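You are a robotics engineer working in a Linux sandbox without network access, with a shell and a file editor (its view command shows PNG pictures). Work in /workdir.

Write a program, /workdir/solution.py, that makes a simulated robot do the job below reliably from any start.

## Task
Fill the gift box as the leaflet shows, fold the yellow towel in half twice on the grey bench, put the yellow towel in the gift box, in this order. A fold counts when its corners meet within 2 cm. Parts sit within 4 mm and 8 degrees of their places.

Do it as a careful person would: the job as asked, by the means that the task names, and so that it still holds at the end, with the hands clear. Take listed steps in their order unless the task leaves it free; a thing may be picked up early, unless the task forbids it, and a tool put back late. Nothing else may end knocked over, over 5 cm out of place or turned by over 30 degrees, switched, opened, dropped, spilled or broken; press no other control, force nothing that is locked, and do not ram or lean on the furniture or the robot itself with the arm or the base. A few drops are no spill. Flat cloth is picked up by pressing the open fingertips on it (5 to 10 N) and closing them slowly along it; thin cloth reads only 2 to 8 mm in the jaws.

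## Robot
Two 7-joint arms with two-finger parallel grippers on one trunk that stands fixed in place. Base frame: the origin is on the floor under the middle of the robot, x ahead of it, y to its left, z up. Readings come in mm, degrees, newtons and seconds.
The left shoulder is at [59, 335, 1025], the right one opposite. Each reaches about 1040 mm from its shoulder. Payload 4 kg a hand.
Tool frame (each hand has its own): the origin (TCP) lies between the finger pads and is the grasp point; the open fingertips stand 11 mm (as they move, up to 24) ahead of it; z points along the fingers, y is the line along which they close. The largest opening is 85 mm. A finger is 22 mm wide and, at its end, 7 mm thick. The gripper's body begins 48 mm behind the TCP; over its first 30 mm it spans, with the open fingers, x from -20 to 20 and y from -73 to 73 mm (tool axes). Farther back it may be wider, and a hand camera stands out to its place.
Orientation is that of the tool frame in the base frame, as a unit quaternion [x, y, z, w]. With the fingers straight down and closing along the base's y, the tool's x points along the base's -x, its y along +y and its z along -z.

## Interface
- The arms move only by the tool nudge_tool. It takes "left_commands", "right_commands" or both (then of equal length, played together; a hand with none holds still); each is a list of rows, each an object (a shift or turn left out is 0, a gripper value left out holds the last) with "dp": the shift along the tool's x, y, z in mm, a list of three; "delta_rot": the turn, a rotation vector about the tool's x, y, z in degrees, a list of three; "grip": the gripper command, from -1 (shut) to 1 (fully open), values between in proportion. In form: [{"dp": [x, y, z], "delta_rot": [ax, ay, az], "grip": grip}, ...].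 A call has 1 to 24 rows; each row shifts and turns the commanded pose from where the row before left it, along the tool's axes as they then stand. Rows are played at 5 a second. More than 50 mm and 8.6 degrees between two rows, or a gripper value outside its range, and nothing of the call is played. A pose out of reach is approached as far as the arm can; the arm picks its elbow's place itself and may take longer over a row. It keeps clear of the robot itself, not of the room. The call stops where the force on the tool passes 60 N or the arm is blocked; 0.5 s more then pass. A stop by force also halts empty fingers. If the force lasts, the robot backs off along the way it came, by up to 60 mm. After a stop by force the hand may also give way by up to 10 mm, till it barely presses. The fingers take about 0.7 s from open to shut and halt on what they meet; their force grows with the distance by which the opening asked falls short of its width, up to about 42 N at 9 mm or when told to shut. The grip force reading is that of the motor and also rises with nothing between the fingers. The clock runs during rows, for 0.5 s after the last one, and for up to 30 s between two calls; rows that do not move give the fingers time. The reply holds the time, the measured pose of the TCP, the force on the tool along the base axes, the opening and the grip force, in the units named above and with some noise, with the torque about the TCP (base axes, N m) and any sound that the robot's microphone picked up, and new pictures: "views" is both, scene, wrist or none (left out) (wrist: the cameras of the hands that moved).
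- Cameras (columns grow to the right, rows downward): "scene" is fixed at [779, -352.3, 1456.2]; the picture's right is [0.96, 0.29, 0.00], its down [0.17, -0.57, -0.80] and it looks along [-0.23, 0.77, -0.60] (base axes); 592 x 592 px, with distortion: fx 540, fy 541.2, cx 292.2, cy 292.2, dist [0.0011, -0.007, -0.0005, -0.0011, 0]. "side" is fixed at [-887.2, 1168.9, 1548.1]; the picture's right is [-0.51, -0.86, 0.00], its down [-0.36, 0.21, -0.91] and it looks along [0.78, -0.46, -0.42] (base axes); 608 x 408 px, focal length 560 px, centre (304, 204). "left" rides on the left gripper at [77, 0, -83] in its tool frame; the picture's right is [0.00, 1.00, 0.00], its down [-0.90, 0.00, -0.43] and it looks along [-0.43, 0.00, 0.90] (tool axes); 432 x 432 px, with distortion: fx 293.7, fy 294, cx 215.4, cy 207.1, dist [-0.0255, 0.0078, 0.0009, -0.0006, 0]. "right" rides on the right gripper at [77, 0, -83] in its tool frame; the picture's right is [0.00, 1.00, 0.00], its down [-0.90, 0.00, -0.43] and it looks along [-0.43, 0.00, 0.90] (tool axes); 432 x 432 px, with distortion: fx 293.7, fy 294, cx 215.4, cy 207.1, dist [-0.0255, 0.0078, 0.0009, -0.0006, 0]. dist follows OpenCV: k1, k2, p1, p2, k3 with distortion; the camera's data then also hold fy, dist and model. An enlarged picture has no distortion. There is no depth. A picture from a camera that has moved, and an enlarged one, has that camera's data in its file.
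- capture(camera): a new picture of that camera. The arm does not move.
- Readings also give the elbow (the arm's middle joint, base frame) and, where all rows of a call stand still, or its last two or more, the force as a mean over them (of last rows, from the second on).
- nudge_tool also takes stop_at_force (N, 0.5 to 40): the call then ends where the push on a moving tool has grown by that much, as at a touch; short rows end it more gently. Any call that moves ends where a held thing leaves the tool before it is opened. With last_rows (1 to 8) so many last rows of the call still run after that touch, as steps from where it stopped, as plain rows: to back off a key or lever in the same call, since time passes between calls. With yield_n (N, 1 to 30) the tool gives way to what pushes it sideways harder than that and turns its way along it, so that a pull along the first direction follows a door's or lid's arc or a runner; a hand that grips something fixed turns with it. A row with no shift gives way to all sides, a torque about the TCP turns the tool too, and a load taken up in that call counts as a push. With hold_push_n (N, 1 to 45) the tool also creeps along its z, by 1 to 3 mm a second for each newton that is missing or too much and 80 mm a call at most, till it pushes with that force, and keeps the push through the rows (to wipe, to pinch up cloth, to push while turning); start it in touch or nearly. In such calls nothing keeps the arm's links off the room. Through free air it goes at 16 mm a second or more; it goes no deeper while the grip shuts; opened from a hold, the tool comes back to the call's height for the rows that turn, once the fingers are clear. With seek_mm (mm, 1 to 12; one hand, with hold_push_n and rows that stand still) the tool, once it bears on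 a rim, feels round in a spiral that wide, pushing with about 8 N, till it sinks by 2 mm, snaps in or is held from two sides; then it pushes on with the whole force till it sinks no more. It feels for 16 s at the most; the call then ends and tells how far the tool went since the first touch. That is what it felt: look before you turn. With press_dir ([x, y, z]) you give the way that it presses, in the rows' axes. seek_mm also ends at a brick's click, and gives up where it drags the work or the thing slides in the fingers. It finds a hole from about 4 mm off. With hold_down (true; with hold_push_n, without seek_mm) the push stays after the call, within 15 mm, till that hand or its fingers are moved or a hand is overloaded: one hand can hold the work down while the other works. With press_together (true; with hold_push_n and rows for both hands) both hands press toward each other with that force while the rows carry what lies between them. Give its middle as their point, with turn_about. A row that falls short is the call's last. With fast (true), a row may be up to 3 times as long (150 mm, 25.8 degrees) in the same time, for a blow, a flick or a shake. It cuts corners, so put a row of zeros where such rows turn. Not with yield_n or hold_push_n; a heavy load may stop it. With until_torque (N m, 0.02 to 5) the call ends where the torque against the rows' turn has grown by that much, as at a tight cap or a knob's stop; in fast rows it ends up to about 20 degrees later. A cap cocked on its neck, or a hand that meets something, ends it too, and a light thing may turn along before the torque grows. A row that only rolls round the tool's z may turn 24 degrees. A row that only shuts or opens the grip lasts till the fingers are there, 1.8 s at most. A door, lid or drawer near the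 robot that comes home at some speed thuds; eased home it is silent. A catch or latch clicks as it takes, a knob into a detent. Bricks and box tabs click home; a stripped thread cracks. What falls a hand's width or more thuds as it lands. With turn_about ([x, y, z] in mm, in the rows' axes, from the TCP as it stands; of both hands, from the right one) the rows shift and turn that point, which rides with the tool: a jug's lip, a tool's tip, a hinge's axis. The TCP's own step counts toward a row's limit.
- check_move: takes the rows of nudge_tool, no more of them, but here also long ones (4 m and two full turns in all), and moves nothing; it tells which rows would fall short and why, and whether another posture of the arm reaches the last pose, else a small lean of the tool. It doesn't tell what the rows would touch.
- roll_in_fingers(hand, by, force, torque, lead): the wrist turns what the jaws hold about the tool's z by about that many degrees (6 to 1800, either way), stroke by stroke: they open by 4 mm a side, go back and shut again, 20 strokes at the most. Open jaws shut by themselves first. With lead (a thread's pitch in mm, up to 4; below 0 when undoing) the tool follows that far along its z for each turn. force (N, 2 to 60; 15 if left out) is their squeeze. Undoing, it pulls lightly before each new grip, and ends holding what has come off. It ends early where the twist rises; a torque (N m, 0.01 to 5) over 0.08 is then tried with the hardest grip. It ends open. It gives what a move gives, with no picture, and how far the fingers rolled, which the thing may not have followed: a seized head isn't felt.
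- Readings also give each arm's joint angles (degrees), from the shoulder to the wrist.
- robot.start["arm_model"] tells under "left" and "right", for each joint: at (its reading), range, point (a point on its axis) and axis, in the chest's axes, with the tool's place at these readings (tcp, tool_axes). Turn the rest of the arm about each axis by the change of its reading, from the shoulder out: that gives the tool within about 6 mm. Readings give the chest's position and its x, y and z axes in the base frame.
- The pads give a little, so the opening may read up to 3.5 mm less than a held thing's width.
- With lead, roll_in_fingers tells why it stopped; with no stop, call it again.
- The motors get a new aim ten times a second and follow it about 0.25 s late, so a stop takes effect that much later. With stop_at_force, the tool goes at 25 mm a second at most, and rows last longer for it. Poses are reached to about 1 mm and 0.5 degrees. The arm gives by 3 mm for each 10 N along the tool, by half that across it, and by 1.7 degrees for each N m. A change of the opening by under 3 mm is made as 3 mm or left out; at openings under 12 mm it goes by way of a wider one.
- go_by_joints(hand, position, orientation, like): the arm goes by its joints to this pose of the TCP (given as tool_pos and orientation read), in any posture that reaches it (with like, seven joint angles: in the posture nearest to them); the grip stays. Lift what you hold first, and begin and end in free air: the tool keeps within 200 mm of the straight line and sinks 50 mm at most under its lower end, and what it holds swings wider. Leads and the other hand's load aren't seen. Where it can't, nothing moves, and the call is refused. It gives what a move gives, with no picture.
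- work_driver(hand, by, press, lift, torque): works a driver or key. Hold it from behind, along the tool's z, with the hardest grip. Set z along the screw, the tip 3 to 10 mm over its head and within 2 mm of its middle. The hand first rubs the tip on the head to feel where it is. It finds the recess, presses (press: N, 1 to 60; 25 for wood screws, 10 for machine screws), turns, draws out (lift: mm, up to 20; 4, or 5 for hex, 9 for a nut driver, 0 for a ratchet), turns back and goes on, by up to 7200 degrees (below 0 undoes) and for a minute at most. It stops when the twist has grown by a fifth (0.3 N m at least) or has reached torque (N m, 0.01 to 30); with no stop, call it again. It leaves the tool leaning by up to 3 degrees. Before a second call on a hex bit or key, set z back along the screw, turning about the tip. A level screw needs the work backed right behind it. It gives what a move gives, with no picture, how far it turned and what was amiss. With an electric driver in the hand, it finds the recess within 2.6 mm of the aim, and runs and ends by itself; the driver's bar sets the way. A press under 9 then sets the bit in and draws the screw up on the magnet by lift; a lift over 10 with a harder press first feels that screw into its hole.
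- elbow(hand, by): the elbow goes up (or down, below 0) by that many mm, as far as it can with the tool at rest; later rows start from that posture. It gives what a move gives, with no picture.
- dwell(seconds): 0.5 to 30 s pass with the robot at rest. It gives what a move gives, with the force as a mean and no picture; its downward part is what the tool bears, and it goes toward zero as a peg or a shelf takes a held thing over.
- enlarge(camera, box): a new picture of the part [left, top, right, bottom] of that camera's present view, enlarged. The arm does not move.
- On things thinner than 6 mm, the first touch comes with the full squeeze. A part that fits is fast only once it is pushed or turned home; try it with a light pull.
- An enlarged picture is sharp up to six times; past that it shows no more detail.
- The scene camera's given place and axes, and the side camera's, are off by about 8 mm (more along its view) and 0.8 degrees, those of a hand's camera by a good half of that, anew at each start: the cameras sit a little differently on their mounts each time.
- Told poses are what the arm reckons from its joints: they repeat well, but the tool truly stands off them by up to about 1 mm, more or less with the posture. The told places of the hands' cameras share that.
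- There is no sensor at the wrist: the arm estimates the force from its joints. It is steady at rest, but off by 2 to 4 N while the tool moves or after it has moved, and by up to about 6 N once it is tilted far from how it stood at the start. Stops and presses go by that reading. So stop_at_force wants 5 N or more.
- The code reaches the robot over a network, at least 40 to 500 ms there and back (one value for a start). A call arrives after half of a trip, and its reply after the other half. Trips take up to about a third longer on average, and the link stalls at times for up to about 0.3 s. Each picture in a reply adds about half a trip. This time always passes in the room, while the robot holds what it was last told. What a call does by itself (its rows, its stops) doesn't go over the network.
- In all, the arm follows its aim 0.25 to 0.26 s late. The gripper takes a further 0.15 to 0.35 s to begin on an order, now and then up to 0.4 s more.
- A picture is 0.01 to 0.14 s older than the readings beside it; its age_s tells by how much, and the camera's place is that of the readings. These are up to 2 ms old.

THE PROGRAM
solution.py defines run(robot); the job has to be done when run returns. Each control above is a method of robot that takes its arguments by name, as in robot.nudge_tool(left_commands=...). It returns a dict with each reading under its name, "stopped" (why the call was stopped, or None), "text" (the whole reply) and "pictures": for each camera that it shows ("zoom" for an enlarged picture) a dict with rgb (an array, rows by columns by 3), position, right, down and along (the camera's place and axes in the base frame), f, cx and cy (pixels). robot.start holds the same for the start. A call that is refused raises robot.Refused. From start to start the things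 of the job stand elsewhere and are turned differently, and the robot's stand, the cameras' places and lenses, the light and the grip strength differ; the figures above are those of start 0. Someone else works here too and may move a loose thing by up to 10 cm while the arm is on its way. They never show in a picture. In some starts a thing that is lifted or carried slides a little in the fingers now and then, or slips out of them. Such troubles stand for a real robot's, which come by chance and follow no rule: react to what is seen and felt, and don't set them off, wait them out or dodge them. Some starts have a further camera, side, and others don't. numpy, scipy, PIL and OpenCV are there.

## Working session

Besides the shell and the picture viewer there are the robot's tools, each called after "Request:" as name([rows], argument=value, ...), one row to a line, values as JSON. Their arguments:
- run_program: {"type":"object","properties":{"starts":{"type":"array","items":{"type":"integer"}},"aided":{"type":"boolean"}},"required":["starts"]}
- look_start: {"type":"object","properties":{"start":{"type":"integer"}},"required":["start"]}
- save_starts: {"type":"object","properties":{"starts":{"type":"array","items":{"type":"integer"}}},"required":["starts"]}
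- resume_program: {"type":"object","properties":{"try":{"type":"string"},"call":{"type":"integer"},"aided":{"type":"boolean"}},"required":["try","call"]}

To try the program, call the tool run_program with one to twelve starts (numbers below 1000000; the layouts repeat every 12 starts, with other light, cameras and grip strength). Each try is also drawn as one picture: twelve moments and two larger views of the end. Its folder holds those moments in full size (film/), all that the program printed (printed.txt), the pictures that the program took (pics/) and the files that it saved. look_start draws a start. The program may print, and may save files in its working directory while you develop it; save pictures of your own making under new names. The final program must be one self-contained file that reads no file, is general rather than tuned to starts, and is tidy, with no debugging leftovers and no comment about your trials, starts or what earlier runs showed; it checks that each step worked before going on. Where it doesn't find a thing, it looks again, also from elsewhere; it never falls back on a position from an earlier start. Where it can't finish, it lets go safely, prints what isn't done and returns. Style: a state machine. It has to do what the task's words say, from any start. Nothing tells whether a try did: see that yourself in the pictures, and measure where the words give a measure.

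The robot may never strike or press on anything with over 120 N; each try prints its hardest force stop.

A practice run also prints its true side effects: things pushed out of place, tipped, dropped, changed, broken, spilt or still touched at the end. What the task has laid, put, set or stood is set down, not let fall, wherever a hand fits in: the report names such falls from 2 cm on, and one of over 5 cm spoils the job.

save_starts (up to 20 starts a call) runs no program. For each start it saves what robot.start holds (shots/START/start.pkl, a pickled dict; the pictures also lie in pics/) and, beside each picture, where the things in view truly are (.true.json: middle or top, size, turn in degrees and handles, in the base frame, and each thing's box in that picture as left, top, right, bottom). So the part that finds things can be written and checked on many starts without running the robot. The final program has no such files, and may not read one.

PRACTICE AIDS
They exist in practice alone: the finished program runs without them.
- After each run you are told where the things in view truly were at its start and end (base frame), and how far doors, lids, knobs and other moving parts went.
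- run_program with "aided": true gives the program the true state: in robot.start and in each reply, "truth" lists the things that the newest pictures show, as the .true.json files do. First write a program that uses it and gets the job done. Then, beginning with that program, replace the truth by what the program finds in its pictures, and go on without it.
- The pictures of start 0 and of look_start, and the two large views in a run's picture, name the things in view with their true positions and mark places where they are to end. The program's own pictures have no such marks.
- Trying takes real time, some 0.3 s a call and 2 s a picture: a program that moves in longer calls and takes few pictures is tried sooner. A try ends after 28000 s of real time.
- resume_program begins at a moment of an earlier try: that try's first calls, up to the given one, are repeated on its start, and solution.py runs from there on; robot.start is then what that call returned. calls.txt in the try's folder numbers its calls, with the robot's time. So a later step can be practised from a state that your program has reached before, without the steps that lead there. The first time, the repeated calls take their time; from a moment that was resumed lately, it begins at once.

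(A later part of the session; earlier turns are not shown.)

Request:
run_program(starts=[0,1,2,3,4,5,9,10], aided=true)

```text
start 0: the program ran to its end; ended at 15 s after 11 calls; force stops 0; side effects: rally towel is still touched; picture: runs/004_start0/film.png
truly, at the start (base frame, mm): gift box middle [738.0, 257.0, 758.0], turned 33.0 degrees; orange souvenir cup middle [350.0, 728.0, 780.0], turned -128.0 degrees; green sticker roll middle [271.0, 662.0, 772.0], turned -164.0 degrees; purple pin box middle [140.0, 599.0, 755.0], turned -57.0 degrees; pink bead box middle [412.0, 661.0, 770.0], turned -128.0 degrees; red face paint stick middle [474.0, 711.0, 749.0], turned 45.0 degrees; blue face paint stick middle [225.0, 592.0, 784.0], turned 169.0 degrees; black face paint stick middle [307.0, 552.0, 775.0], turned -155.0 degrees; teal face paint stick middle [289.0, 747.0, 784.0], turned -62.0 degrees; yellow towel middle [533.0, 498.0, 769.0], its own corners [[469.0, 410.0, 744.0], [542.0, 488.0, 742.0], [575.0, 604.0, 756.0], [504.0, 439.0, 800.0]], 16% lying open; grey bench top [912.0, 361.0, 740.0], turned -45.0 degrees; gift box top [779.0, 284.0, 744.0], turned 33.0 degrees; keepsake board middle [308.0, 689.0, 751.0], turned -45.0 degrees
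truly, at the end (base frame, mm): gift box middle [738.0, 257.0, 758.0], turned 33.0 degrees; orange souvenir cup middle [350.0, 728.0, 780.0], turned -128.0 degrees; green sticker roll middle [271.0, 662.0, 772.0], turned -164.0 degrees; purple pin box middle [140.0, 599.0, 755.0], turned -57.0 degrees; pink bead box middle [412.0, 661.0, 770.0], turned -128.0 degrees; red face paint stick middle [474.0, 711.0, 749.0], turned 45.0 degrees; blue face paint stick middle [225.0, 592.0, 784.0], turned 169.0 degrees; black face paint stick middle [307.0, 552.0, 775.0], turned -155.0 degrees; teal face paint stick middle [289.0, 747.0, 784.0], turned -62.0 degrees; yellow towel middle [526.0, 493.0, 770.0], its own corners [[470.0, 408.0, 743.0], [540.0, 489.0, 742.0], [576.0, 581.0, 806.0], [448.0, 398.0, 744.0]], 17% lying open; grey bench top [912.0, 361.0, 740.0], turned -45.0 degrees; gift box top [779.0, 284.0, 744.0], turned 33.0 degrees; keepsake board middle [308.0, 689.0, 751.0], turned -45.0 degrees; leaflet middle [872.0, 589.0, 873.0], turned -47.0 degrees
T0 1798366138.3897798
{'name': 'yellow towel', 'centre': [533.0, 498.0, 769.0], 'corners': [[490.0, 398.0, 751.0], [619.0, 561.0, 750.0], [575.0, 604.0, 756.0], [445.0, 489.0, 768.0]], 'top_z': 819.0, 'own_corners': [[469.0, 410.0, 744.0], [542.0, 488.0, 742.0], [575.0, 604.0, 756.0], [504.0, 439.0, 800.0]], 'lies_open': 0.16}
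move left clock 3.2 real 4.0 pos [566.7 588.4 902.6] err [-2.8 -1.7  2.6] w 42.3 F [0.5, 0.1, 2.5] J [4.7, 79.8, 111.4, 73.3, -85.3, 113.0, -175.6]
move left clock 4.6 real 3.6 pos [570.9 588.4 768.9] err [ 1.4 -1.7  3.9] w 43.1 F [0.2, -1.6, 10.4] J [6.9, 84.5, 93.9, 80.0, -86.0, 95.2, -174.7]
clock: 5.6
left_tool_pos: [571.1, 588.4, 769.2]
left_orientation: [-0.56, 0.829, -0.008, 0.001]
left_force: [-0.1, -1.1, 8.0]
left_mean force: [-0.07, -1.09, 8.32]
left_ft_torque: [-0.03, -0.07, -0.04]
left_width: 42.8
left_finger_force: 1.5
left_joint angles: [6.9, 84.5, 93.8, 80.1, -86.0, 95.2, -174.7]
left_elbow: [478.0, 292.0, 1059.0]
right_tool_pos: [374.5, 31.4, 1054.3]
right_orientation: [0.0, 1.0, 0.001, 0.0]
right_force: [0.8, -1.2, -1.3]
right_mean force: [0.85, -1.07, -1.44]
right_ft_torque: [0.27, 0.26, 0.02]
right_width: 85.1
right_finger_force: 0.1
right_joint angles: [49.0, 23.6, 0.4, 75.0, -0.2, 81.4, 131.3]
right_elbow: [174.2, -206.8, 1409.9]
left joints allow a turn about the tool's z of: [350.0, 0.0]
chest position: [-0.1, -0.2, 1024.8]
chest axes: [[1.0, 0.0, 0.0001], [0.0, 1.0, 0.0002], [-0.0001, -0.0002, 1.0]]
grip left clock 13.4 real 40.7 pos [570.9, 589.1, 772.3] w 8.1 ff 5.5 F [0.5, -0.7, 7.0]
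move left clock 15.0 real 8.3 pos [569.8 570.1 810.7] err [  50.3  110.  -439.3] w 4.5 F [0.0, 0.8, 0.4] J [8.4, 86.8, 105.3, 80.2, -89.3, 106.0, -175.7]
{'name': 'yellow towel', 'centre': [526.0, 493.0, 770.0], 'corners': [[448.0, 398.0, 744.0], [606.0, 560.0, 769.0], [572.0, 582.0, 780.0], [415.0, 434.0, 753.0]], 'top_z': 831.0, 'own_corners': [[470.0, 408.0, 743.0], [540.0, 489.0, 742.0], [576.0, 581.0, 806.0], [448.0, 398.0, 744.0]], 'lies_open': 0.17}
T1 1798366211.8071826

start 1: the program ran to its end; ended at 13 s after 11 calls; force stops 0; side effects: none; picture: runs/004_start1/film.png
truly, at the start (base frame, mm): gift box middle [783.0, 183.0, 758.0], turned -46.0 degrees; orange souvenir cup middle [462.0, 789.0, 760.0], turned -38.0 degrees; green sticker roll middle [330.0, 659.0, 772.0], turned 119.0 degrees; purple pin box middle [298.0, 603.0, 774.0], turned 140.0 degrees; pink bead box middle [378.0, 694.0, 779.0], turned -62.0 degrees; red face paint stick middle [367.0, 776.0, 775.0], turned -134.0 degrees; blue face paint stick middle [188.0, 590.0, 775.0], turned 135.0 degrees; black face paint stick middle [373.0, 600.0, 784.0], turned -135.0 degrees; teal face paint stick middle [290.0, 468.0, 775.0], turned -145.0 degrees; yellow towel middle [572.0, 416.0, 771.0], its own corners [[503.0, 330.0, 743.0], [582.0, 407.0, 743.0], [622.0, 511.0, 753.0], [535.0, 372.0, 808.0]], 17% lying open; grey bench top [948.0, 325.0, 740.0], turned -45.0 degrees; gift box top [817.0, 148.0, 744.0], turned -46.0 degrees; keepsake board middle [343.0, 633.0, 751.0], turned -45.0 degrees; leaflet middle [766.0, 615.0, 873.0], turned -48.0 degrees
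truly, at the end (base frame, mm): gift box middle [783.0, 183.0, 758.0], turned -46.0 degrees; orange souvenir cup middle [462.0, 789.0, 760.0], turned -38.0 degrees; green sticker roll middle [330.0, 659.0, 772.0], turned 119.0 degrees; purple pin box middle [298.0, 603.0, 774.0], turned 140.0 degrees; pink bead box middle [378.0, 694.0, 779.0], turned -62.0 degrees; red face paint stick middle [367.0, 776.0, 775.0], turned -134.0 degrees; blue face paint stick middle [188.0, 590.0, 775.0], turned 135.0 degrees; black face paint stick middle [373.0, 600.0, 784.0], turned -135.0 degrees; teal face paint stick middle [290.0, 468.0, 775.0], turned -145.0 degrees; yellow towel middle [572.0, 416.0, 771.0], its own corners [[503.0, 330.0, 743.0], [582.0, 407.0, 743.0], [622.0, 511.0, 753.0], [535.0, 372.0, 808.0]], 17% lying open; grey bench top [948.0, 325.0, 740.0], turned -45.0 degrees; gift box top [817.0, 148.0, 744.0], turned -46.0 degrees; leaflet middle [766.0, 615.0, 873.0], turned -48.0 degrees; keepsake board middle [343.0, 633.0, 751.0], turned -45.0 degrees
T0 1798366138.6332703
{'name': 'yellow towel', 'centre': [572.0, 416.0, 771.0], 'corners': [[523.0, 317.0, 750.0], [662.0, 473.0, 783.0], [631.0, 510.0, 743.0], [482.0, 417.0, 771.0]], 'top_z': 815.0, 'own_corners': [[503.0, 330.0, 743.0], [582.0, 407.0, 743.0], [622.0, 511.0, 753.0], [535.0, 372.0, 808.0]], 'lies_open': 0.17}
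move left clock 3.4 real 4.0 pos [603.1 505.  913.6] err [-11.9   7.3  13.6] w 43.2 F [-0.8, 0.3, 2.4] J [13.5, 77.6, 109.8, 71.9, -83.7, 112.5, -175.3]
move left clock 5.1 real 1.4 pos [603.4 504.2 888.9] err [-11.6   6.5 123.9] w 43.2 F [-0.8, 1.1, 1.5] J [12.4, 84.6, 117.1, 74.0, -92.1, 117.5, -175.6]
clock: 6.3
left_tool_pos: [603.4, 504.3, 886.0]
left_orientation: [-0.485, 0.875, 0.0, 0.0]
left_force: [-1.6, 0.1, 1.8]
left_mean force: [-1.37, 0.55, 1.8]
left_ft_torque: [0.1, -0.26, 0.05]
left_width: 43.2
left_finger_force: 0.0
left_joint angles: [12.5, 84.8, 116.8, 74.2, -92.2, 117.2, -175.5]
left_elbow: [473.0, 254.2, 1057.0]
right_tool_pos: [369.8, 69.3, 965.1]
right_orientation: [0.0, 1.0, 0.0, 0.0]
right_force: [0.5, 0.3, -0.2]
right_mean force: [0.54, 0.32, -0.15]
right_ft_torque: [-0.1, 0.03, 0.02]
right_width: 85.2
right_finger_force: 0.1
right_joint angles: [50.8, 30.4, -2.1, 80.8, 1.2, 68.9, 127.0]
right_elbow: [199.1, -169.0, 1388.0]
left joints allow a turn about the tool's z of: [350.0, 0.0]
chest position: [-0.1, -0.0, 1024.8]
chest axes: [[1.0, 0.0, 0.0], [0.0, 1.0, 0.0], [0.0, 0.0, 1.0]]
grip left clock 9.3 real 2.7 pos [603.5, 504.6, 881.9] w 0.0 ff 22.6 F [-1.7, -0.4, 1.8]
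move left clock 11.2 real 1.8 pos [604.1 499.6 882.2] err [  39.1  131.9 -367.8] w 0.0 F [-0.9, -1.3, 0.3] J [14.8, 80.8, 109.2, 74.9, -85.8, 110.8, -175.5]
{'name': 'yellow towel', 'centre': [572.0, 416.0, 771.0], 'corners': [[523.0, 317.0, 750.0], [662.0, 473.0, 783.0], [631.0, 510.0, 743.0], [482.0, 417.0, 771.0]], 'top_z': 815.0, 'own_corners': [[503.0, 330.0, 743.0], [582.0, 407.0, 743.0], [622.0, 511.0, 753.0], [535.0, 372.0, 808.0]], 'lies_open': 0.17}
T1 1798366161.6688547

start 2: the program ran to its end; ended at 15 s after 11 calls; force stops 0; side effects: rally towel is still touched; picture: runs/004_start2/film.png
truly, at the start (base frame, mm): gift box middle [726.0, 254.0, 758.0], turned 129.0 degrees; orange souvenir cup middle [340.0, 811.0, 780.0], turned -152.0 degrees; green sticker roll middle [185.0, 694.0, 772.0], turned 125.0 degrees; purple pin box middle [248.0, 555.0, 769.0], turned 113.0 degrees; pink bead box middle [271.0, 752.0, 779.0], turned -45.0 degrees; red face paint stick middle [354.0, 644.0, 749.0], turned 43.0 degrees; blue face paint stick middle [132.0, 625.0, 775.0], turned -73.0 degrees; black face paint stick middle [427.0, 757.0, 775.0], turned -8.0 degrees; teal face paint stick middle [285.0, 607.0, 775.0], turned 165.0 degrees; yellow towel middle [484.0, 528.0, 771.0], its own corners [[417.0, 439.0, 744.0], [492.0, 521.0, 742.0], [531.0, 625.0, 753.0], [457.0, 489.0, 812.0]], 17% lying open; grey bench top [877.0, 396.0, 740.0], turned -45.0 degrees; gift box top [695.0, 292.0, 744.0], turned 129.0 degrees
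truly, at the end (base frame, mm): gift box middle [726.0, 254.0, 758.0], turned 129.0 degrees; orange souvenir cup middle [340.0, 811.0, 780.0], turned -152.0 degrees; green sticker roll middle [185.0, 694.0, 772.0], turned 125.0 degrees; purple pin box middle [248.0, 555.0, 769.0], turned 113.0 degrees; pink bead box middle [271.0, 752.0, 779.0], turned -45.0 degrees; red face paint stick middle [354.0, 644.0, 749.0], turned 43.0 degrees; blue face paint stick middle [132.0, 625.0, 775.0], turned -73.0 degrees; black face paint stick middle [427.0, 757.0, 775.0], turned -8.0 degrees; teal face paint stick middle [285.0, 607.0, 775.0], turned 165.0 degrees; yellow towel middle [474.0, 484.0, 950.0], its own corners [[463.0, 444.0, 743.0], [465.0, 537.0, 939.0], [502.0, 534.0, 1093.0], [479.0, 373.0, 882.0]], 10% lying open; grey bench top [877.0, 396.0, 740.0], turned -45.0 degrees; gift box top [695.0, 292.0, 744.0], turned 129.0 degrees; leaflet middle [726.0, 694.0, 873.0], turned -45.0 degrees
T0 1798366139.5798106
{'name': 'yellow towel', 'centre': [484.0, 528.0, 771.0], 'corners': [[438.0, 427.0, 751.0], [572.0, 588.0, 784.0], [539.0, 625.0, 743.0], [395.0, 526.0, 777.0]], 'top_z': 817.0, 'own_corners': [[417.0, 439.0, 744.0], [492.0, 521.0, 742.0], [531.0, 625.0, 753.0], [457.0, 489.0, 812.0]], 'lies_open': 0.17}
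move left clock 2.5 real 2.5 pos [525.2 611.9 900.8] err [0.7 0.4 0.8] w 42.8 F [-1.9, 0.0, -1.9] J [2.7, 55.1, 72.3, 79.8, -52.1, 81.6, -175.3]
move left clock 4.0 real 4.0 pos [527.4 610.  772. ] err [ 2.9 -1.5  7. ] w 44.0 F [2.4, -1.8, 12.1] J [0.8, 64.7, 64.7, 86.6, -62.1, 69.4, -169.0]
clock: 5.0
left_tool_pos: [525.9, 610.6, 772.2]
left_orientation: [-0.53, 0.848, -0.007, 0.001]
left_force: [3.1, -1.0, 8.9]
left_mean force: [2.83, -1.64, 10.23]
left_ft_torque: [-0.17, -0.06, 0.05]
left_width: 44.0
left_finger_force: 3.2
left_joint angles: [0.8, 64.6, 64.8, 86.8, -62.0, 69.3, -169.0]
left_elbow: [443.0, 334.0, 1199.9]
right_tool_pos: [371.2, 61.8, 1079.9]
right_orientation: [0.001, 1.0, 0.001, 0.0]
right_force: [-1.6, -0.9, 1.9]
right_mean force: [-1.55, -0.87, 1.79]
right_ft_torque: [-0.04, -0.04, -0.23]
right_width: 85.2
right_finger_force: 0.1
right_joint angles: [54.1, 26.2, 4.9, 66.2, -2.2, 87.6, 130.3]
right_elbow: [173.1, -182.0, 1401.9]
left joints allow a turn about the tool's z of: [360.0, -10.0]
chest position: [-0.2, -0.3, 1024.8]
chest axes: [[1.0, 0.0, 0.0001], [0.0, 1.0, 0.0002], [-0.0001, -0.0002, 1.0]]
grip left clock 12.5 real 44.2 pos [525.5, 611.1, 776.3] w 7.7 ff 17.2 F [1.6, 0.1, 7.5]
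move left clock 15.0 real 13.1 pos [ 493.2  513.  1109.2] err [  18.7   31.5 -140.8] w 7.1 F [-0.6, -1.3, -0.8] J [16.0, 52.2, 109.4, 69.3, -56.8, 117.2, -175.4]
{'name': 'yellow towel', 'centre': [465.0, 485.0, 950.0], 'corners': [[390.0, 436.0, 814.0], [414.0, 410.0, 783.0], [524.0, 550.0, 920.0], [486.0, 587.0, 949.0]], 'top_z': 1114.0, 'own_corners': [[453.0, 438.0, 743.0], [486.0, 587.0, 949.0], [502.0, 535.0, 1093.0], [535.0, 482.0, 871.0]], 'lies_open': 0.11}
T1 1798366220.464631

start 3: the program ran to its end; ended at 12 s after 11 calls; force stops 0; side effects: rally towel is still touched; picture: runs/004_start3/film.png
truly, at the start (base frame, mm): gift box middle [767.0, 231.0, 758.0], turned 21.0 degrees; orange souvenir cup middle [382.0, 762.0, 780.0], turned 92.0 degrees; green sticker roll middle [293.0, 640.0, 772.0], turned 46.0 degrees; purple pin box middle [236.0, 613.0, 774.0], turned -42.0 degrees; pink bead box middle [419.0, 670.0, 779.0], turned -33.0 degrees; red face paint stick middle [259.0, 506.0, 775.0], turned -33.0 degrees; blue face paint stick middle [201.0, 679.0, 775.0], turned 160.0 degrees; black face paint stick middle [353.0, 682.0, 784.0], turned 58.0 degrees; teal face paint stick middle [209.0, 550.0, 775.0], turned -56.0 degrees; yellow towel middle [539.0, 490.0, 762.0], its own corners [[467.0, 407.0, 743.0], [553.0, 472.0, 743.0], [599.0, 587.0, 743.0], [392.0, 437.0, 743.0]], 29% lying open; grey bench top [912.0, 361.0, 740.0], turned -45.0 degrees; gift box top [813.0, 248.0, 744.0], turned 21.0 degrees; keepsake board middle [330.0, 666.0, 751.0], turned -42.0 degrees
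truly, at the end (base frame, mm): gift box middle [767.0, 231.0, 758.0], turned 21.0 degrees; orange souvenir cup middle [382.0, 762.0, 780.0], turned 92.0 degrees; green sticker roll middle [293.0, 640.0, 772.0], turned 46.0 degrees; purple pin box middle [236.0, 613.0, 774.0], turned -42.0 degrees; pink bead box middle [419.0, 670.0, 779.0], turned -33.0 degrees; red face paint stick middle [259.0, 506.0, 775.0], turned -33.0 degrees; blue face paint stick middle [201.0, 679.0, 775.0], turned 160.0 degrees; black face paint stick middle [353.0, 682.0, 784.0], turned 58.0 degrees; teal face paint stick middle [209.0, 550.0, 775.0], turned -56.0 degrees; yellow towel middle [542.0, 463.0, 842.0], its own corners [[463.0, 414.0, 743.0], [573.0, 492.0, 765.0], [581.0, 518.0, 980.0], [500.0, 586.0, 749.0]], 16% lying open; grey bench top [912.0, 361.0, 740.0], turned -45.0 degrees; gift box top [813.0, 248.0, 744.0], turned 21.0 degrees; leaflet middle [786.0, 657.0, 873.0], turned -46.0 degrees; keepsake board middle [330.0, 666.0, 751.0], turned -42.0 degrees
T0 1798366138.4737492
{'name': 'yellow towel', 'centre': [539.0, 490.0, 762.0], 'corners': [[392.0, 437.0, 743.0], [494.0, 384.0, 748.0], [642.0, 517.0, 751.0], [599.0, 587.0, 743.0]], 'top_z': 808.0, 'own_corners': [[467.0, 407.0, 743.0], [553.0, 472.0, 743.0], [599.0, 587.0, 743.0], [392.0, 437.0, 743.0]], 'lies_open': 0.29}
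move left clock 2.8 real 2.9 pos [591.6 573.6 899.7] err [ 0.5 -0.6 -0.3] w 42.4 F [0.4, 1.6, -0.2] J [6.5, 66.2, 85.9, 69.1, -66.2, 95.0, -175.4]
move left clock 4.4 real 3.1 pos [592.5 575.  770.5] err [1.4 0.8 5.5] w 43.2 F [0.9, 0.6, 8.9] J [7.1, 76.1, 80.0, 76.6, -74.7, 83.9, -170.7]
clock: 5.4
left_tool_pos: [592.4, 574.7, 770.4]
left_orientation: [-0.489, 0.873, -0.004, 0.003]
left_force: [0.5, 0.2, 7.2]
left_mean force: [0.52, 0.05, 7.51]
left_ft_torque: [-0.3, -0.11, -0.05]
left_width: 42.9
left_finger_force: 1.8
left_joint angles: [7.3, 76.1, 80.0, 76.9, -74.7, 83.7, -170.9]
left_elbow: [468.0, 289.0, 1120.0]
right_tool_pos: [376.0, 4.4, 1002.7]
right_orientation: [0.0, 1.0, 0.0, 0.0]
right_force: [-0.3, 1.5, -0.3]
right_mean force: [-0.23, 1.6, -0.31]
right_ft_torque: [-0.28, -0.06, 0.01]
right_width: 85.3
right_finger_force: 0.0
right_joint angles: [46.1, 22.7, -0.5, 86.0, 0.2, 71.3, 133.4]
right_elbow: [176.0, -217.0, 1413.0]
left joints allow a turn about the tool's z of: [360.0, 0.0]
chest position: [-0.3, -0.2, 1024.9]
chest axes: [[1.0, 0.0, 0.0002], [0.0, 1.0, 0.0002], [-0.0002, -0.0002, 1.0]]
grip left clock 8.4 real 14.3 pos [592.2, 575.0, 772.6] w 6.8 ff 34.8 F [1.4, -0.1, 8.0]
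move left clock 11.0 real 13.6 pos [ 573.4  497.6 1012. ] err [  32.3   53.4 -238. ] w 6.8 F [0.2, 0.4, -1.3] J [14.2, 67.3, 112.0, 68.7, -74.7, 117.4, -175.1]
{'name': 'yellow towel', 'centre': [543.0, 463.0, 842.0], 'corners': [[463.0, 414.0, 743.0], [477.0, 379.0, 747.0], [624.0, 473.0, 769.0], [499.0, 586.0, 750.0]], 'top_z': 1000.0, 'own_corners': [[463.0, 414.0, 743.0], [584.0, 497.0, 766.0], [581.0, 518.0, 980.0], [499.0, 586.0, 750.0]], 'lies_open': 0.17}
T1 1798366193.1466665

start 4: the program ran to its end; ended at 11 s after 11 calls; force stops 0; side effects: rally towel is still touched; picture: runs/004_start4/film.png
truly, at the start (base frame, mm): gift box middle [690.0, 309.0, 758.0], turned 63.0 degrees; orange souvenir cup middle [318.0, 799.0, 780.0], turned -45.0 degrees; green sticker roll middle [223.0, 704.0, 772.0], turned -45.0 degrees; purple pin box middle [136.0, 590.0, 760.0], turned 75.0 degrees; pink bead box middle [247.0, 764.0, 779.0], turned -54.0 degrees; red face paint stick middle [335.0, 738.0, 784.0], turned 172.0 degrees; blue face paint stick middle [193.0, 564.0, 775.0], turned -151.0 degrees; black face paint stick middle [321.0, 867.0, 775.0], turned 73.0 degrees; teal face paint stick middle [276.0, 564.0, 749.0], turned -138.0 degrees; yellow towel middle [493.0, 473.0, 771.0], its own corners [[428.0, 383.0, 743.0], [502.0, 464.0, 743.0], [536.0, 571.0, 750.0], [463.0, 427.0, 811.0]], 17% lying open; grey bench top [877.0, 396.0, 740.0], turned -45.0 degrees; gift box top [712.0, 352.0, 744.0], turned 63.0 degrees; keepsake board middle [272.0, 704.0, 751.0], turned -45.0 degrees
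truly, at the end (base frame, mm): gift box middle [690.0, 309.0, 758.0], turned 63.0 degrees; orange souvenir cup middle [318.0, 799.0, 780.0], turned -45.0 degrees; green sticker roll middle [223.0, 704.0, 772.0], turned -45.0 degrees; purple pin box middle [136.0, 590.0, 760.0], turned 75.0 degrees; pink bead box middle [247.0, 764.0, 779.0], turned -54.0 degrees; red face paint stick middle [335.0, 738.0, 784.0], turned 172.0 degrees; blue face paint stick middle [193.0, 564.0, 775.0], turned -151.0 degrees; black face paint stick middle [321.0, 867.0, 775.0], turned 73.0 degrees; teal face paint stick middle [276.0, 564.0, 749.0], turned -138.0 degrees; yellow towel middle [493.0, 444.0, 885.0], its own corners [[468.0, 374.0, 762.0], [534.0, 532.0, 881.0], [514.0, 493.0, 1034.0], [555.0, 374.0, 797.0]], 12% lying open; grey bench top [877.0, 396.0, 740.0], turned -45.0 degrees; gift box top [712.0, 352.0, 744.0], turned 63.0 degrees; leaflet middle [720.0, 724.0, 873.0], turned -47.0 degrees; keepsake board middle [272.0, 704.0, 751.0], turned -45.0 degrees
T0 1798366184.7757554
{'name': 'yellow towel', 'centre': [493.0, 473.0, 771.0], 'corners': [[449.0, 371.0, 750.0], [579.0, 537.0, 782.0], [548.0, 569.0, 743.0], [404.0, 468.0, 775.0]], 'top_z': 817.0, 'own_corners': [[428.0, 383.0, 743.0], [502.0, 464.0, 743.0], [536.0, 571.0, 750.0], [463.0, 427.0, 811.0]], 'lies_open': 0.17}
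move left clock 3.1 real 3.2 pos [531.4 556.9 900.7] err [ 1.4 -0.4  0.7] w 42.5 F [1.2, -1.4, -2.5] J [12.5, 61.2, 85.7, 84.7, -60.7, 88.7, -175.5]
move left clock 4.6 real 3.9 pos [532.4 556.4 771.3] err [ 2.4 -0.9  6.3] w 44.8 F [2.3, -2.5, 10.2] J [11.1, 70.9, 77.1, 92.1, -72.1, 77.5, -169.2]
clock: 5.6
left_tool_pos: [531.4, 557.2, 770.9]
left_orientation: [-0.547, 0.837, -0.008, 0.005]
left_force: [3.2, 0.6, 7.7]
left_mean force: [3.37, 0.08, 8.35]
left_ft_torque: [-0.37, 0.05, 0.17]
left_width: 44.8
left_finger_force: 2.4
left_joint angles: [11.1, 71.0, 77.2, 92.2, -72.1, 77.4, -169.3]
left_elbow: [454.1, 263.0, 1156.0]
right_tool_pos: [374.4, 39.0, 1016.1]
right_orientation: [0.0, 1.0, -0.001, 0.0]
right_force: [-0.5, -0.3, 0.7]
right_mean force: [-0.48, -0.36, 0.64]
right_ft_torque: [0.15, 0.05, -0.03]
right_width: 85.1
right_finger_force: 0.1
right_joint angles: [49.7, 25.4, 0.4, 79.1, -0.1, 75.5, 130.7]
right_elbow: [181.0, -195.8, 1405.1]
left joints allow a turn about the tool's z of: [360.0, 0.0]
chest position: [-0.1, -0.2, 1024.7]
chest axes: [[1.0, 0.0, 0.0001], [0.0, 1.0, 0.0002], [-0.0001, -0.0002, 1.0]]
grip left clock 8.7 real 17.1 pos [530.2, 558.7, 776.3] w 7.6 ff 19.8 F [2.1, 0.9, 6.2]
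move left clock 10.7 real 10.7 pos [ 509.5  470.9 1044.4] err [  29.5   43.6 -205.6] w 6.8 F [0.1, -0.2, -2.7] J [21.6, 62.5, 115.6, 79.4, -63.9, 117.4, -175.5]
{'name': 'yellow towel', 'centre': [487.0, 441.0, 886.0], 'corners': [[410.0, 423.0, 782.0], [472.0, 369.0, 756.0], [564.0, 479.0, 805.0], [497.0, 524.0, 877.0]], 'top_z': 1048.0, 'own_corners': [[472.0, 369.0, 756.0], [497.0, 524.0, 877.0], [514.0, 493.0, 1034.0], [564.0, 479.0, 805.0]], 'lies_open': 0.12}
T1 1798366236.9959576

start 5: the program ran to its end; ended at 11 s after 11 calls; force stops 0; side effects: none; picture: runs/004_start5/film.png
truly, at the start (base frame, mm): gift box middle [774.0, 241.0, 758.0], turned 144.0 degrees; orange souvenir cup middle [335.0, 862.0, 760.0], turned 52.0 degrees; green sticker roll middle [252.0, 726.0, 772.0], turned -12.0 degrees; purple pin box middle [291.0, 532.0, 765.0], turned 38.0 degrees; pink bead box middle [393.0, 779.0, 779.0], turned 42.0 degrees; red face paint stick middle [262.0, 569.0, 784.0], turned 147.0 degrees; blue face paint stick middle [204.0, 655.0, 784.0], turned -140.0 degrees; black face paint stick middle [310.0, 677.0, 784.0], turned -172.0 degrees; teal face paint stick middle [282.0, 649.0, 784.0], turned 12.0 degrees; yellow towel middle [596.0, 437.0, 770.0], its own corners [[531.0, 349.0, 744.0], [603.0, 428.0, 742.0], [640.0, 538.0, 753.0], [564.0, 382.0, 802.0]], 17% lying open; grey bench top [912.0, 361.0, 740.0], turned -45.0 degrees; gift box top [735.0, 270.0, 744.0], turned 144.0 degrees; keepsake board middle [320.0, 703.0, 751.0], turned -49.0 degrees
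truly, at the end (base frame, mm): gift box middle [774.0, 241.0, 758.0], turned 144.0 degrees; orange souvenir cup middle [335.0, 862.0, 760.0], turned 52.0 degrees; green sticker roll middle [252.0, 726.0, 772.0], turned -12.0 degrees; purple pin box middle [291.0, 532.0, 765.0], turned 38.0 degrees; pink bead box middle [393.0, 779.0, 779.0], turned 42.0 degrees; red face paint stick middle [262.0, 569.0, 784.0], turned 147.0 degrees; blue face paint stick middle [204.0, 655.0, 784.0], turned -140.0 degrees; black face paint stick middle [310.0, 677.0, 784.0], turned -172.0 degrees; teal face paint stick middle [282.0, 649.0, 784.0], turned 12.0 degrees; yellow towel middle [596.0, 437.0, 770.0], its own corners [[531.0, 349.0, 744.0], [603.0, 428.0, 742.0], [640.0, 538.0, 753.0], [564.0, 382.0, 802.0]], 17% lying open; grey bench top [912.0, 361.0, 740.0], turned -45.0 degrees; gift box top [735.0, 270.0, 744.0], turned 144.0 degrees; leaflet middle [810.0, 646.0, 873.0], turned -37.0 degrees; keepsake board middle [320.0, 703.0, 751.0], turned -49.0 degrees
T0 1798366180.975422
{'name': 'yellow towel', 'centre': [596.0, 437.0, 770.0], 'corners': [[552.0, 337.0, 751.0], [681.0, 500.0, 782.0], [640.0, 538.0, 753.0], [508.0, 432.0, 777.0]], 'top_z': 818.0, 'own_corners': [[531.0, 349.0, 744.0], [603.0, 428.0, 742.0], [640.0, 538.0, 753.0], [564.0, 382.0, 802.0]], 'lies_open': 0.17}
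move left clock 4.6 real 5.6 pos [594.5 547.6 910.3] err [-39.5  23.4  10.3] w 42.3 F [-1.4, -1.3, -0.2] J [8.6, 77.8, 109.3, 70.5, -84.3, 112.1, -175.5]
move left clock 5.5 real 1.1 pos [596.2 544.8 900.9] err [-37.8  20.6 135.9] w 42.3 F [-1.2, -2.4, 0.5] J [9.5, 77.2, 106.5, 71.3, -82.7, 109.5, -175.2]
clock: 6.5
left_tool_pos: [596.1, 544.7, 894.7]
left_orientation: [-0.501, 0.866, 0.0, -0.001]
left_force: [-1.7, -1.8, 1.4]
left_mean force: [-1.2, -1.96, 1.23]
left_ft_torque: [0.24, -0.26, 0.36]
left_width: 42.3
left_finger_force: 0.1
left_joint angles: [9.7, 77.7, 106.1, 71.7, -82.8, 109.0, -175.1]
left_elbow: [469.0, 274.1, 1108.1]
right_tool_pos: [373.7, 43.0, 1040.5]
right_orientation: [0.0, 1.0, 0.002, -0.001]
right_force: [0.1, 2.3, 0.8]
right_mean force: [0.09, 2.22, 0.76]
right_ft_torque: [-0.32, 0.0, -0.04]
right_width: 85.3
right_finger_force: 0.1
right_joint angles: [52.0, 24.9, 3.8, 75.5, -1.8, 79.6, 131.7]
right_elbow: [172.9, -193.1, 1406.0]
left joints allow a turn about the tool's z of: [360.0, 0.0]
chest position: [0.1, -0.1, 1024.9]
chest axes: [[1.0, 0.0, 0.0], [0.0, 1.0, 0.0], [0.0, 0.0, 1.0]]
grip left clock 8.9 real 2.6 pos [596.0, 544.7, 892.5] w 0.0 ff 26.7 F [-1.6, -2.4, 1.6]
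move left clock 10.6 real 2.0 pos [597.6 541.4 892.6] err [  13.6  147.2 -357.4] w 0.0 F [-0.3, -2.2, 1.0] J [9.2, 80.9, 111.3, 71.9, -87.6, 112.9, -175.3]
{'name': 'yellow towel', 'centre': [596.0, 437.0, 770.0], 'corners': [[552.0, 337.0, 751.0], [681.0, 500.0, 782.0], [640.0, 538.0, 753.0], [508.0, 432.0, 777.0]], 'top_z': 818.0, 'own_corners': [[531.0, 349.0, 744.0], [603.0, 428.0, 742.0], [640.0, 538.0, 753.0], [564.0, 382.0, 802.0]], 'lies_open': 0.17}
T1 1798366203.0999813

start 9: the program ran to its end; ended at 14 s after 11 calls; force stops 0; side effects: none; picture: runs/004_start9/film.png
truly, at the start (base frame, mm): gift box middle [772.0, 237.0, 758.0], turned 106.0 degrees; orange souvenir cup middle [342.0, 820.0, 760.0], turned 36.0 degrees; green sticker roll middle [325.0, 662.0, 772.0], turned -30.0 degrees; purple pin box middle [260.0, 511.0, 760.0], turned 68.0 degrees; pink bead box middle [186.0, 641.0, 750.0], turned 77.0 degrees; red face paint stick middle [322.0, 498.0, 775.0], turned -33.0 degrees; blue face paint stick middle [445.0, 617.0, 775.0], turned -22.0 degrees; black face paint stick middle [476.0, 648.0, 775.0], turned 98.0 degrees; teal face paint stick middle [441.0, 729.0, 784.0], turned 140.0 degrees; yellow towel middle [574.0, 446.0, 762.0], its own corners [[506.0, 364.0, 743.0], [589.0, 430.0, 743.0], [626.0, 549.0, 743.0], [438.0, 376.0, 743.0]], 28% lying open; grey bench top [948.0, 325.0, 740.0], turned -45.0 degrees; gift box top [758.0, 284.0, 744.0], turned 106.0 degrees; keepsake board middle [359.0, 660.0, 751.0], turned -45.0 degrees; leaflet middle [823.0, 632.0, 873.0], turned -43.0 degrees
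truly, at the end (base frame, mm): gift box middle [772.0, 237.0, 758.0], turned 106.0 degrees; orange souvenir cup middle [342.0, 820.0, 760.0], turned 36.0 degrees; green sticker roll middle [325.0, 662.0, 772.0], turned -30.0 degrees; purple pin box middle [260.0, 511.0, 760.0], turned 68.0 degrees; pink bead box middle [186.0, 641.0, 750.0], turned 77.0 degrees; red face paint stick middle [322.0, 498.0, 775.0], turned -33.0 degrees; blue face paint stick middle [445.0, 617.0, 775.0], turned -22.0 degrees; black face paint stick middle [476.0, 648.0, 775.0], turned 98.0 degrees; teal face paint stick middle [441.0, 729.0, 784.0], turned 140.0 degrees; yellow towel middle [574.0, 446.0, 762.0], its own corners [[506.0, 364.0, 743.0], [589.0, 430.0, 743.0], [626.0, 549.0, 743.0], [438.0, 376.0, 743.0]], 28% lying open; grey bench top [948.0, 325.0, 740.0], turned -45.0 degrees; gift box top [758.0, 284.0, 744.0], turned 106.0 degrees; leaflet middle [823.0, 632.0, 873.0], turned -43.0 degrees; keepsake board middle [359.0, 660.0, 751.0], turned -45.0 degrees
T0 1798366137.5842617
{'name': 'yellow towel', 'centre': [574.0, 446.0, 762.0], 'corners': [[436.0, 414.0, 745.0], [534.0, 341.0, 748.0], [675.0, 482.0, 750.0], [626.0, 549.0, 743.0]], 'top_z': 806.0, 'own_corners': [[506.0, 364.0, 743.0], [589.0, 430.0, 743.0], [626.0, 549.0, 743.0], [438.0, 376.0, 743.0]], 'lies_open': 0.28}
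move left clock 3.7 real 4.3 pos [604.5 542.  913.2] err [-14.7   6.4  13.2] w 43.2 F [0.1, 0.1, -0.3] J [9.2, 76.0, 106.3, 68.4, -82.3, 110.0, -175.3]
move left clock 5.2 real 1.5 pos [607.1 539.1 887.9] err [-12.1   3.5 122.9] w 43.2 F [-1.5, -1.2, -1.4] J [10.1, 77.7, 104.5, 70.4, -82.8, 107.5, -175.0]
clock: 6.4
left_tool_pos: [606.7, 538.9, 880.6]
left_orientation: [-0.484, 0.875, 0.0, 0.001]
left_force: [-1.2, -1.5, -0.8]
left_mean force: [-0.94, -1.48, -0.81]
left_ft_torque: [0.33, -0.13, 0.1]
left_width: 43.2
left_finger_force: 0.1
left_joint angles: [10.3, 78.2, 104.0, 70.9, -83.0, 106.8, -174.7]
left_elbow: [469.0, 268.8, 1104.8]
right_tool_pos: [376.3, 1.1, 1068.6]
right_orientation: [0.0, 1.0, 0.0, 0.0]
right_force: [0.9, -0.6, 0.5]
right_mean force: [0.85, -0.59, 0.41]
right_ft_torque: [-0.04, 0.18, 0.05]
right_width: 85.2
right_finger_force: 0.0
right_joint angles: [47.4, 20.3, 1.9, 77.3, -0.7, 82.4, 134.5]
right_elbow: [163.1, -225.9, 1419.0]
left joints allow a turn about the tool's z of: [360.0, 0.0]
chest position: [0.0, -0.0, 1024.8]
chest axes: [[1.0, 0.0, 0.0], [0.0, 1.0, 0.0], [0.0, 0.0, 1.0]]
grip left clock 10.3 real 3.6 pos [606.7, 538.5, 864.2] w 0.0 ff 32.6 F [-1.1, -0.4, 0.8]
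move left clock 11.9 real 1.7 pos [607.6 533.2 867.4] err [  38.4  127.6 -382.6] w 0.0 F [-0.7, 0.2, -1.7] J [10.5, 82.3, 108.7, 72.2, -88.1, 110.0, -175.1]
{'name': 'yellow towel', 'centre': [574.0, 446.0, 762.0], 'corners': [[436.0, 414.0, 745.0], [534.0, 341.0, 748.0], [675.0, 482.0, 750.0], [626.0, 549.0, 743.0]], 'top_z': 806.0, 'own_corners': [[506.0, 364.0, 743.0], [589.0, 430.0, 743.0], [626.0, 549.0, 743.0], [438.0, 376.0, 743.0]], 'lies_open': 0.28}
T1 1798366162.287827

start 10: the program ran to its end; ended at 19 s after 11 calls; force stops 0; side effects: rally towel is still touched; picture: runs/004_start10/film.png
truly, at the start (base frame, mm): gift box middle [808.0, 240.0, 758.0], turned 45.0 degrees; orange souvenir cup middle [256.0, 867.0, 760.0], turned 40.0 degrees; green sticker roll middle [230.0, 715.0, 772.0], turned -43.0 degrees; purple pin box middle [277.0, 582.0, 769.0], turned -12.0 degrees; pink bead box middle [276.0, 765.0, 779.0], turned -43.0 degrees; red face paint stick middle [233.0, 647.0, 784.0], turned 26.0 degrees; blue face paint stick middle [314.0, 684.0, 784.0], turned 42.0 degrees; black face paint stick middle [279.0, 480.0, 775.0], turned 17.0 degrees; teal face paint stick middle [139.0, 621.0, 775.0], turned 68.0 degrees; yellow towel middle [487.0, 526.0, 766.0], its own corners [[408.0, 451.0, 743.0], [499.0, 510.0, 743.0], [544.0, 625.0, 743.0], [431.0, 536.0, 803.0]], 23% lying open; grey bench top [877.0, 396.0, 740.0], turned -45.0 degrees; gift box top [843.0, 275.0, 744.0], turned 45.0 degrees; keepsake board middle [279.0, 717.0, 751.0], turned -43.0 degrees
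truly, at the end (base frame, mm): gift box middle [808.0, 240.0, 758.0], turned 45.0 degrees; orange souvenir cup middle [256.0, 867.0, 760.0], turned 40.0 degrees; green sticker roll middle [230.0, 715.0, 772.0], turned -43.0 degrees; purple pin box middle [277.0, 582.0, 769.0], turned -12.0 degrees; pink bead box middle [276.0, 765.0, 779.0], turned -43.0 degrees; red face paint stick middle [233.0, 647.0, 784.0], turned 26.0 degrees; blue face paint stick middle [314.0, 684.0, 784.0], turned 42.0 degrees; black face paint stick middle [279.0, 480.0, 775.0], turned 17.0 degrees; teal face paint stick middle [139.0, 621.0, 775.0], turned 68.0 degrees; yellow towel middle [489.0, 483.0, 936.0], its own corners [[424.0, 467.0, 743.0], [494.0, 480.0, 876.0], [515.0, 532.0, 1093.0], [561.0, 515.0, 839.0]], 12% lying open; grey bench top [877.0, 396.0, 740.0], turned -45.0 degrees; gift box top [843.0, 275.0, 744.0], turned 45.0 degrees; leaflet middle [753.0, 679.0, 873.0], turned -43.0 degrees
truly, parts that move: teal mailer front wall turns from 90 (shut) to 0 (open) degrees: 0 at the start, 0 to 0 on the way, 0 at the end
T0 1798366137.6232846
{'name': 'yellow towel', 'centre': [487.0, 526.0, 766.0], 'corners': [[434.0, 425.0, 749.0], [590.0, 552.0, 753.0], [544.0, 625.0, 743.0], [388.0, 567.0, 752.0]], 'top_z': 815.0, 'own_corners': [[408.0, 451.0, 743.0], [499.0, 510.0, 743.0], [544.0, 625.0, 743.0], [431.0, 536.0, 803.0]], 'lies_open': 0.23}
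move left clock 3.6 real 3.5 pos [534.9 613.3 900.1] err [-1.6  1.3  0.1] w 42.4 F [0.3, -1.4, -1.4] J [0.3, 53.2, 66.0, 77.1, -47.9, 79.6, -175.3]
move left clock 5.5 real 3.6 pos [538.5 610.8 770.1] err [ 2.  -1.2  5.1] w 43.2 F [-0.8, -1.9, 9.5] J [-1.4, 62.5, 58.5, 84.0, -56.6, 65.8, -169.7]
clock: 6.7
left_tool_pos: [538.1, 611.3, 770.9]
left_orientation: [-0.499, 0.866, -0.005, 0.002]
left_force: [-1.6, -2.8, 7.2]
left_mean force: [-1.23, -2.7, 7.95]
left_ft_torque: [0.06, -0.24, -0.18]
left_width: 42.8
left_finger_force: 0.7
left_joint angles: [-1.5, 62.4, 58.4, 84.1, -56.6, 65.8, -169.6]
left_elbow: [434.9, 348.0, 1214.9]
right_tool_pos: [375.1, 26.2, 1034.6]
right_orientation: [0.0, 1.0, 0.0, 0.0]
right_force: [-0.5, -0.6, -0.9]
right_mean force: [-0.49, -0.73, -0.86]
right_ft_torque: [0.11, -0.09, 0.21]
right_width: 85.2
right_finger_force: 0.2
right_joint angles: [49.3, 23.6, 1.5, 78.6, -0.6, 77.9, 132.2]
right_elbow: [174.1, -206.0, 1410.1]
left joints allow a turn about the tool's z of: [360.0, -10.0]
chest position: [-0.3, -0.2, 1024.7]
chest axes: [[1.0, 0.0, 0.0002], [0.0, 1.0, 0.0002], [-0.0002, -0.0002, 1.0]]
grip left clock 14.2 real 40.6 pos [538.5, 611.9, 772.4] w 8.8 ff 11.2 F [1.1, -2.3, 7.2]
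move left clock 18.1 real 18.1 pos [ 505.4  510.2 1118.2] err [  18.9   28.2 -131.8] w 8.4 F [-0.9, -0.9, -1.5] J [15.1, 50.5, 105.9, 65.1, -56.2, 117.3, -175.5]
{'name': 'yellow towel', 'centre': [489.0, 483.0, 936.0], 'corners': [[424.0, 467.0, 743.0], [487.0, 397.0, 859.0], [563.0, 514.0, 840.0], [430.0, 549.0, 788.0]], 'top_z': 1110.0, 'own_corners': [[424.0, 467.0, 743.0], [495.0, 480.0, 876.0], [515.0, 531.0, 1092.0], [563.0, 514.0, 840.0]], 'lies_open': 0.12}
T1 1798366224.6055
```

```bash
cd /workdir; grep -H '^T[01]' runs/*/printed.txt; cat $(ls -d runs/*start0 | tail -1)/printed.txt
```

```text
runs/004_start0/printed.txt:T0 1798366138.3897798
runs/004_start0/printed.txt:T1 1798366211.8071826
runs/004_start1/printed.txt:T0 1798366138.6332703
runs/004_start1/printed.txt:T1 1798366161.6688547
runs/004_start10/printed.txt:T0 1798366137.6232846
runs/004_start10/printed.txt:T1 1798366224.6055
runs/004_start2/printed.txt:T0 1798366139.5798106
runs/004_start2/printed.txt:T1 1798366220.464631
runs/004_start3/printed.txt:T0 1798366138.4737492
runs/004_start3/printed.txt:T1 1798366193.1466665
runs/004_start4/printed.txt:T0 1798366184.7757554
runs/004_start4/printed.txt:T1 1798366236.9959576
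runs/004_start5/printed.txt:T0 1798366180.975422
runs/004_start5/printed.txt:T1 1798366203.0999813
runs/004_start9/printed.txt:T0 1798366137.5842617
runs/004_start9/printed.txt:T1 1798366162.287827
T0 1798366138.3897798
{'name': 'yellow towel', 'centre': [533.0, 498.0, 769.0], 'corners': [[490.0, 398.0, 751.0], [619.0, 561.0, 750.0], [575.0, 604.0, 756.0], [445.0, 489.0, 768.0]], 'top_z': 819.0, 'own_corners': [[469.0, 410.0, 744.0], [542.0, 488.0, 742.0], [575.0, 604.0, 756.0], [504.0, 439.0, 800.0]], 'lies_open': 0.16}
move left clock 3.2 real 4.0 pos [566.7 588.4 902.6] err [-2.8 -1.7  2.6] w 42.3 F [0.5, 0.1, 2.5] J [4.7, 79.8, 111.4, 73.3, -85.3, 113.0, -175.6]
move left clock 4.6 real 3.6 pos [570.9 588.4 768.9] err [ 1.4 -1.7  3.9] w 43.1 F [0.2, -1.6, 10.4] J [6.9, 84.5, 93.9, 80.0, -86.0, 95.2, -174.7]
clock: 5.6
left_tool_pos: [571.1, 588.4, 769.2]
left_orientation: [-0.56, 0.829, -0.008, 0.001]
left_force: [-0.1, -1.1, 8.0]
left_mean force: [-0.07, -1.09, 8.32]
left_ft_torque: [-0.03, -0.07, -0.04]
left_width: 42.8
left_finger_force: 1.5
left_joint angles: [6.9, 84.5, 93.8, 80.1, -86.0, 95.2, -174.7]
left_elbow: [478.0, 292.0, 1059.0]
right_tool_pos: [374.5, 31.4, 1054.3]
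right_orientation: [0.0, 1.0, 0.001, 0.0]
right_force: [0.8, -1.2, -1.3]
right_mean force: [0.85, -1.07, -1.44]
right_ft_torque: [0.27, 0.26, 0.02]
right_width: 85.1
right_finger_force: 0.1
right_joint angles: [49.0, 23.6, 0.4, 75.0, -0.2, 81.4, 131.3]
right_elbow: [174.2, -206.8, 1409.9]
left joints allow a turn about the tool's z of: [350.0, 0.0]
chest position: [-0.1, -0.2, 1024.8]
chest axes: [[1.0, 0.0, 0.0001], [0.0, 1.0, 0.0002], [-0.0001, -0.0002, 1.0]]
grip left clock 13.4 real 40.7 pos [570.9, 589.1, 772.3] w 8.1 ff 5.5 F [0.5, -0.7, 7.0]
move left clock 15.0 real 8.3 pos [569.8 570.1 810.7] err [  50.3  110.  -439.3] w 4.5 F [0.0, 0.8, 0.4] J [8.4, 86.8, 105.3, 80.2, -89.3, 106.0, -175.7]
{'name': 'yellow towel', 'centre': [526.0, 493.0, 770.0], 'corners': [[448.0, 398.0, 744.0], [606.0, 560.0, 769.0], [572.0, 582.0, 780.0], [415.0, 434.0, 753.0]], 'top_z': 831.0, 'own_corners': [[470.0, 408.0, 743.0], [540.0, 489.0, 742.0], [576.0, 581.0, 806.0], [448.0, 398.0, 744.0]], 'lies_open': 0.17}
T1 1798366211.8071826
```

```bash
cd /workdir; ls runs/004_start2/pics | grep png; cat > dev/mont.py <<'EOF'
import sys, cv2, numpy as np, glob, os
def mont(files, out, cols=3, size=430, label=True):
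    ims=[]
    for f in files:
        im=cv2.imread(f) if isinstance(f,str) else f
        k=size/max(im.shape[:2]); im=cv2.resize(im,None,fx=k,fy=k,interpolation=cv2.INTER_AREA if k<1 else cv2.INTER_CUBIC)
        c=np.zeros((size,size,3),np.uint8); c[:im.shape[0],:im.shape[1]]=im[:size,:size]
        if label and isinstance(f,str):
            p=f.split('/'); t=(p[1] if len(p)>2 else '')+' '+os.path.basename(f)[:-4]
            cv2.putText(c,t,(3,14),0,0.45,(0,0,0),3); cv2.putText(c,t,(3,14),0,0.45,(255,255,255),1)
        ims.append(c)
    while len(ims)%cols: ims.append(np.zeros_like(ims[0]))
    cv2.imwrite(out,np.vstack([np.hstack(ims[i:i+cols]) for i in range(0,len(ims),cols)]))
if __name__=='__main__':
    mont(sys.argv[3:],'/workdir/v/a.png',int(sys.argv[1]),int(sys.argv[2]))
EOF
python3 dev/mont.py 3 430 runs/004_start2/pics/0{02,05,07,09,10,11}*.png runs/004_start10/pics/0{09,10,11}*.png
```

```text
000_left.png
000_right.png
000_scene.png
000_side.png
002_left.png
005_left.png
009_left.png
011_scene.png
012_side.png
013_left.png[ WARN:0@0.078] global loadsave.cpp:275 findDecoder imread_('runs/004_start2/pics/007*.png'): can't open/read file: check file path/integrity
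Traceback (most recent call last):
  File "/workdir/dev/mont.py", line 15, in <module>
    mont(sys.argv[3:],'/workdir/v/a.png',int(sys.argv[1]),int(sys.argv[2]))
    ~~~~^^^^^^^^^^^^^^^^^^^^^^^^^^^^^^^^^^^^^^^^^^^^^^^^^^^^^^^^^^^^^^^^^^^
  File "/workdir/dev/mont.py", line 6, in mont
    k=size/max(im.shape[:2]); im=cv2.resize(im,None,fx=k,fy=k,interpolation=cv2.INTER_AREA if k<1 else cv2.INTER_CUBIC)
               ^^^^^^^^
AttributeError: 'NoneType' object has no attribute 'shape'
```

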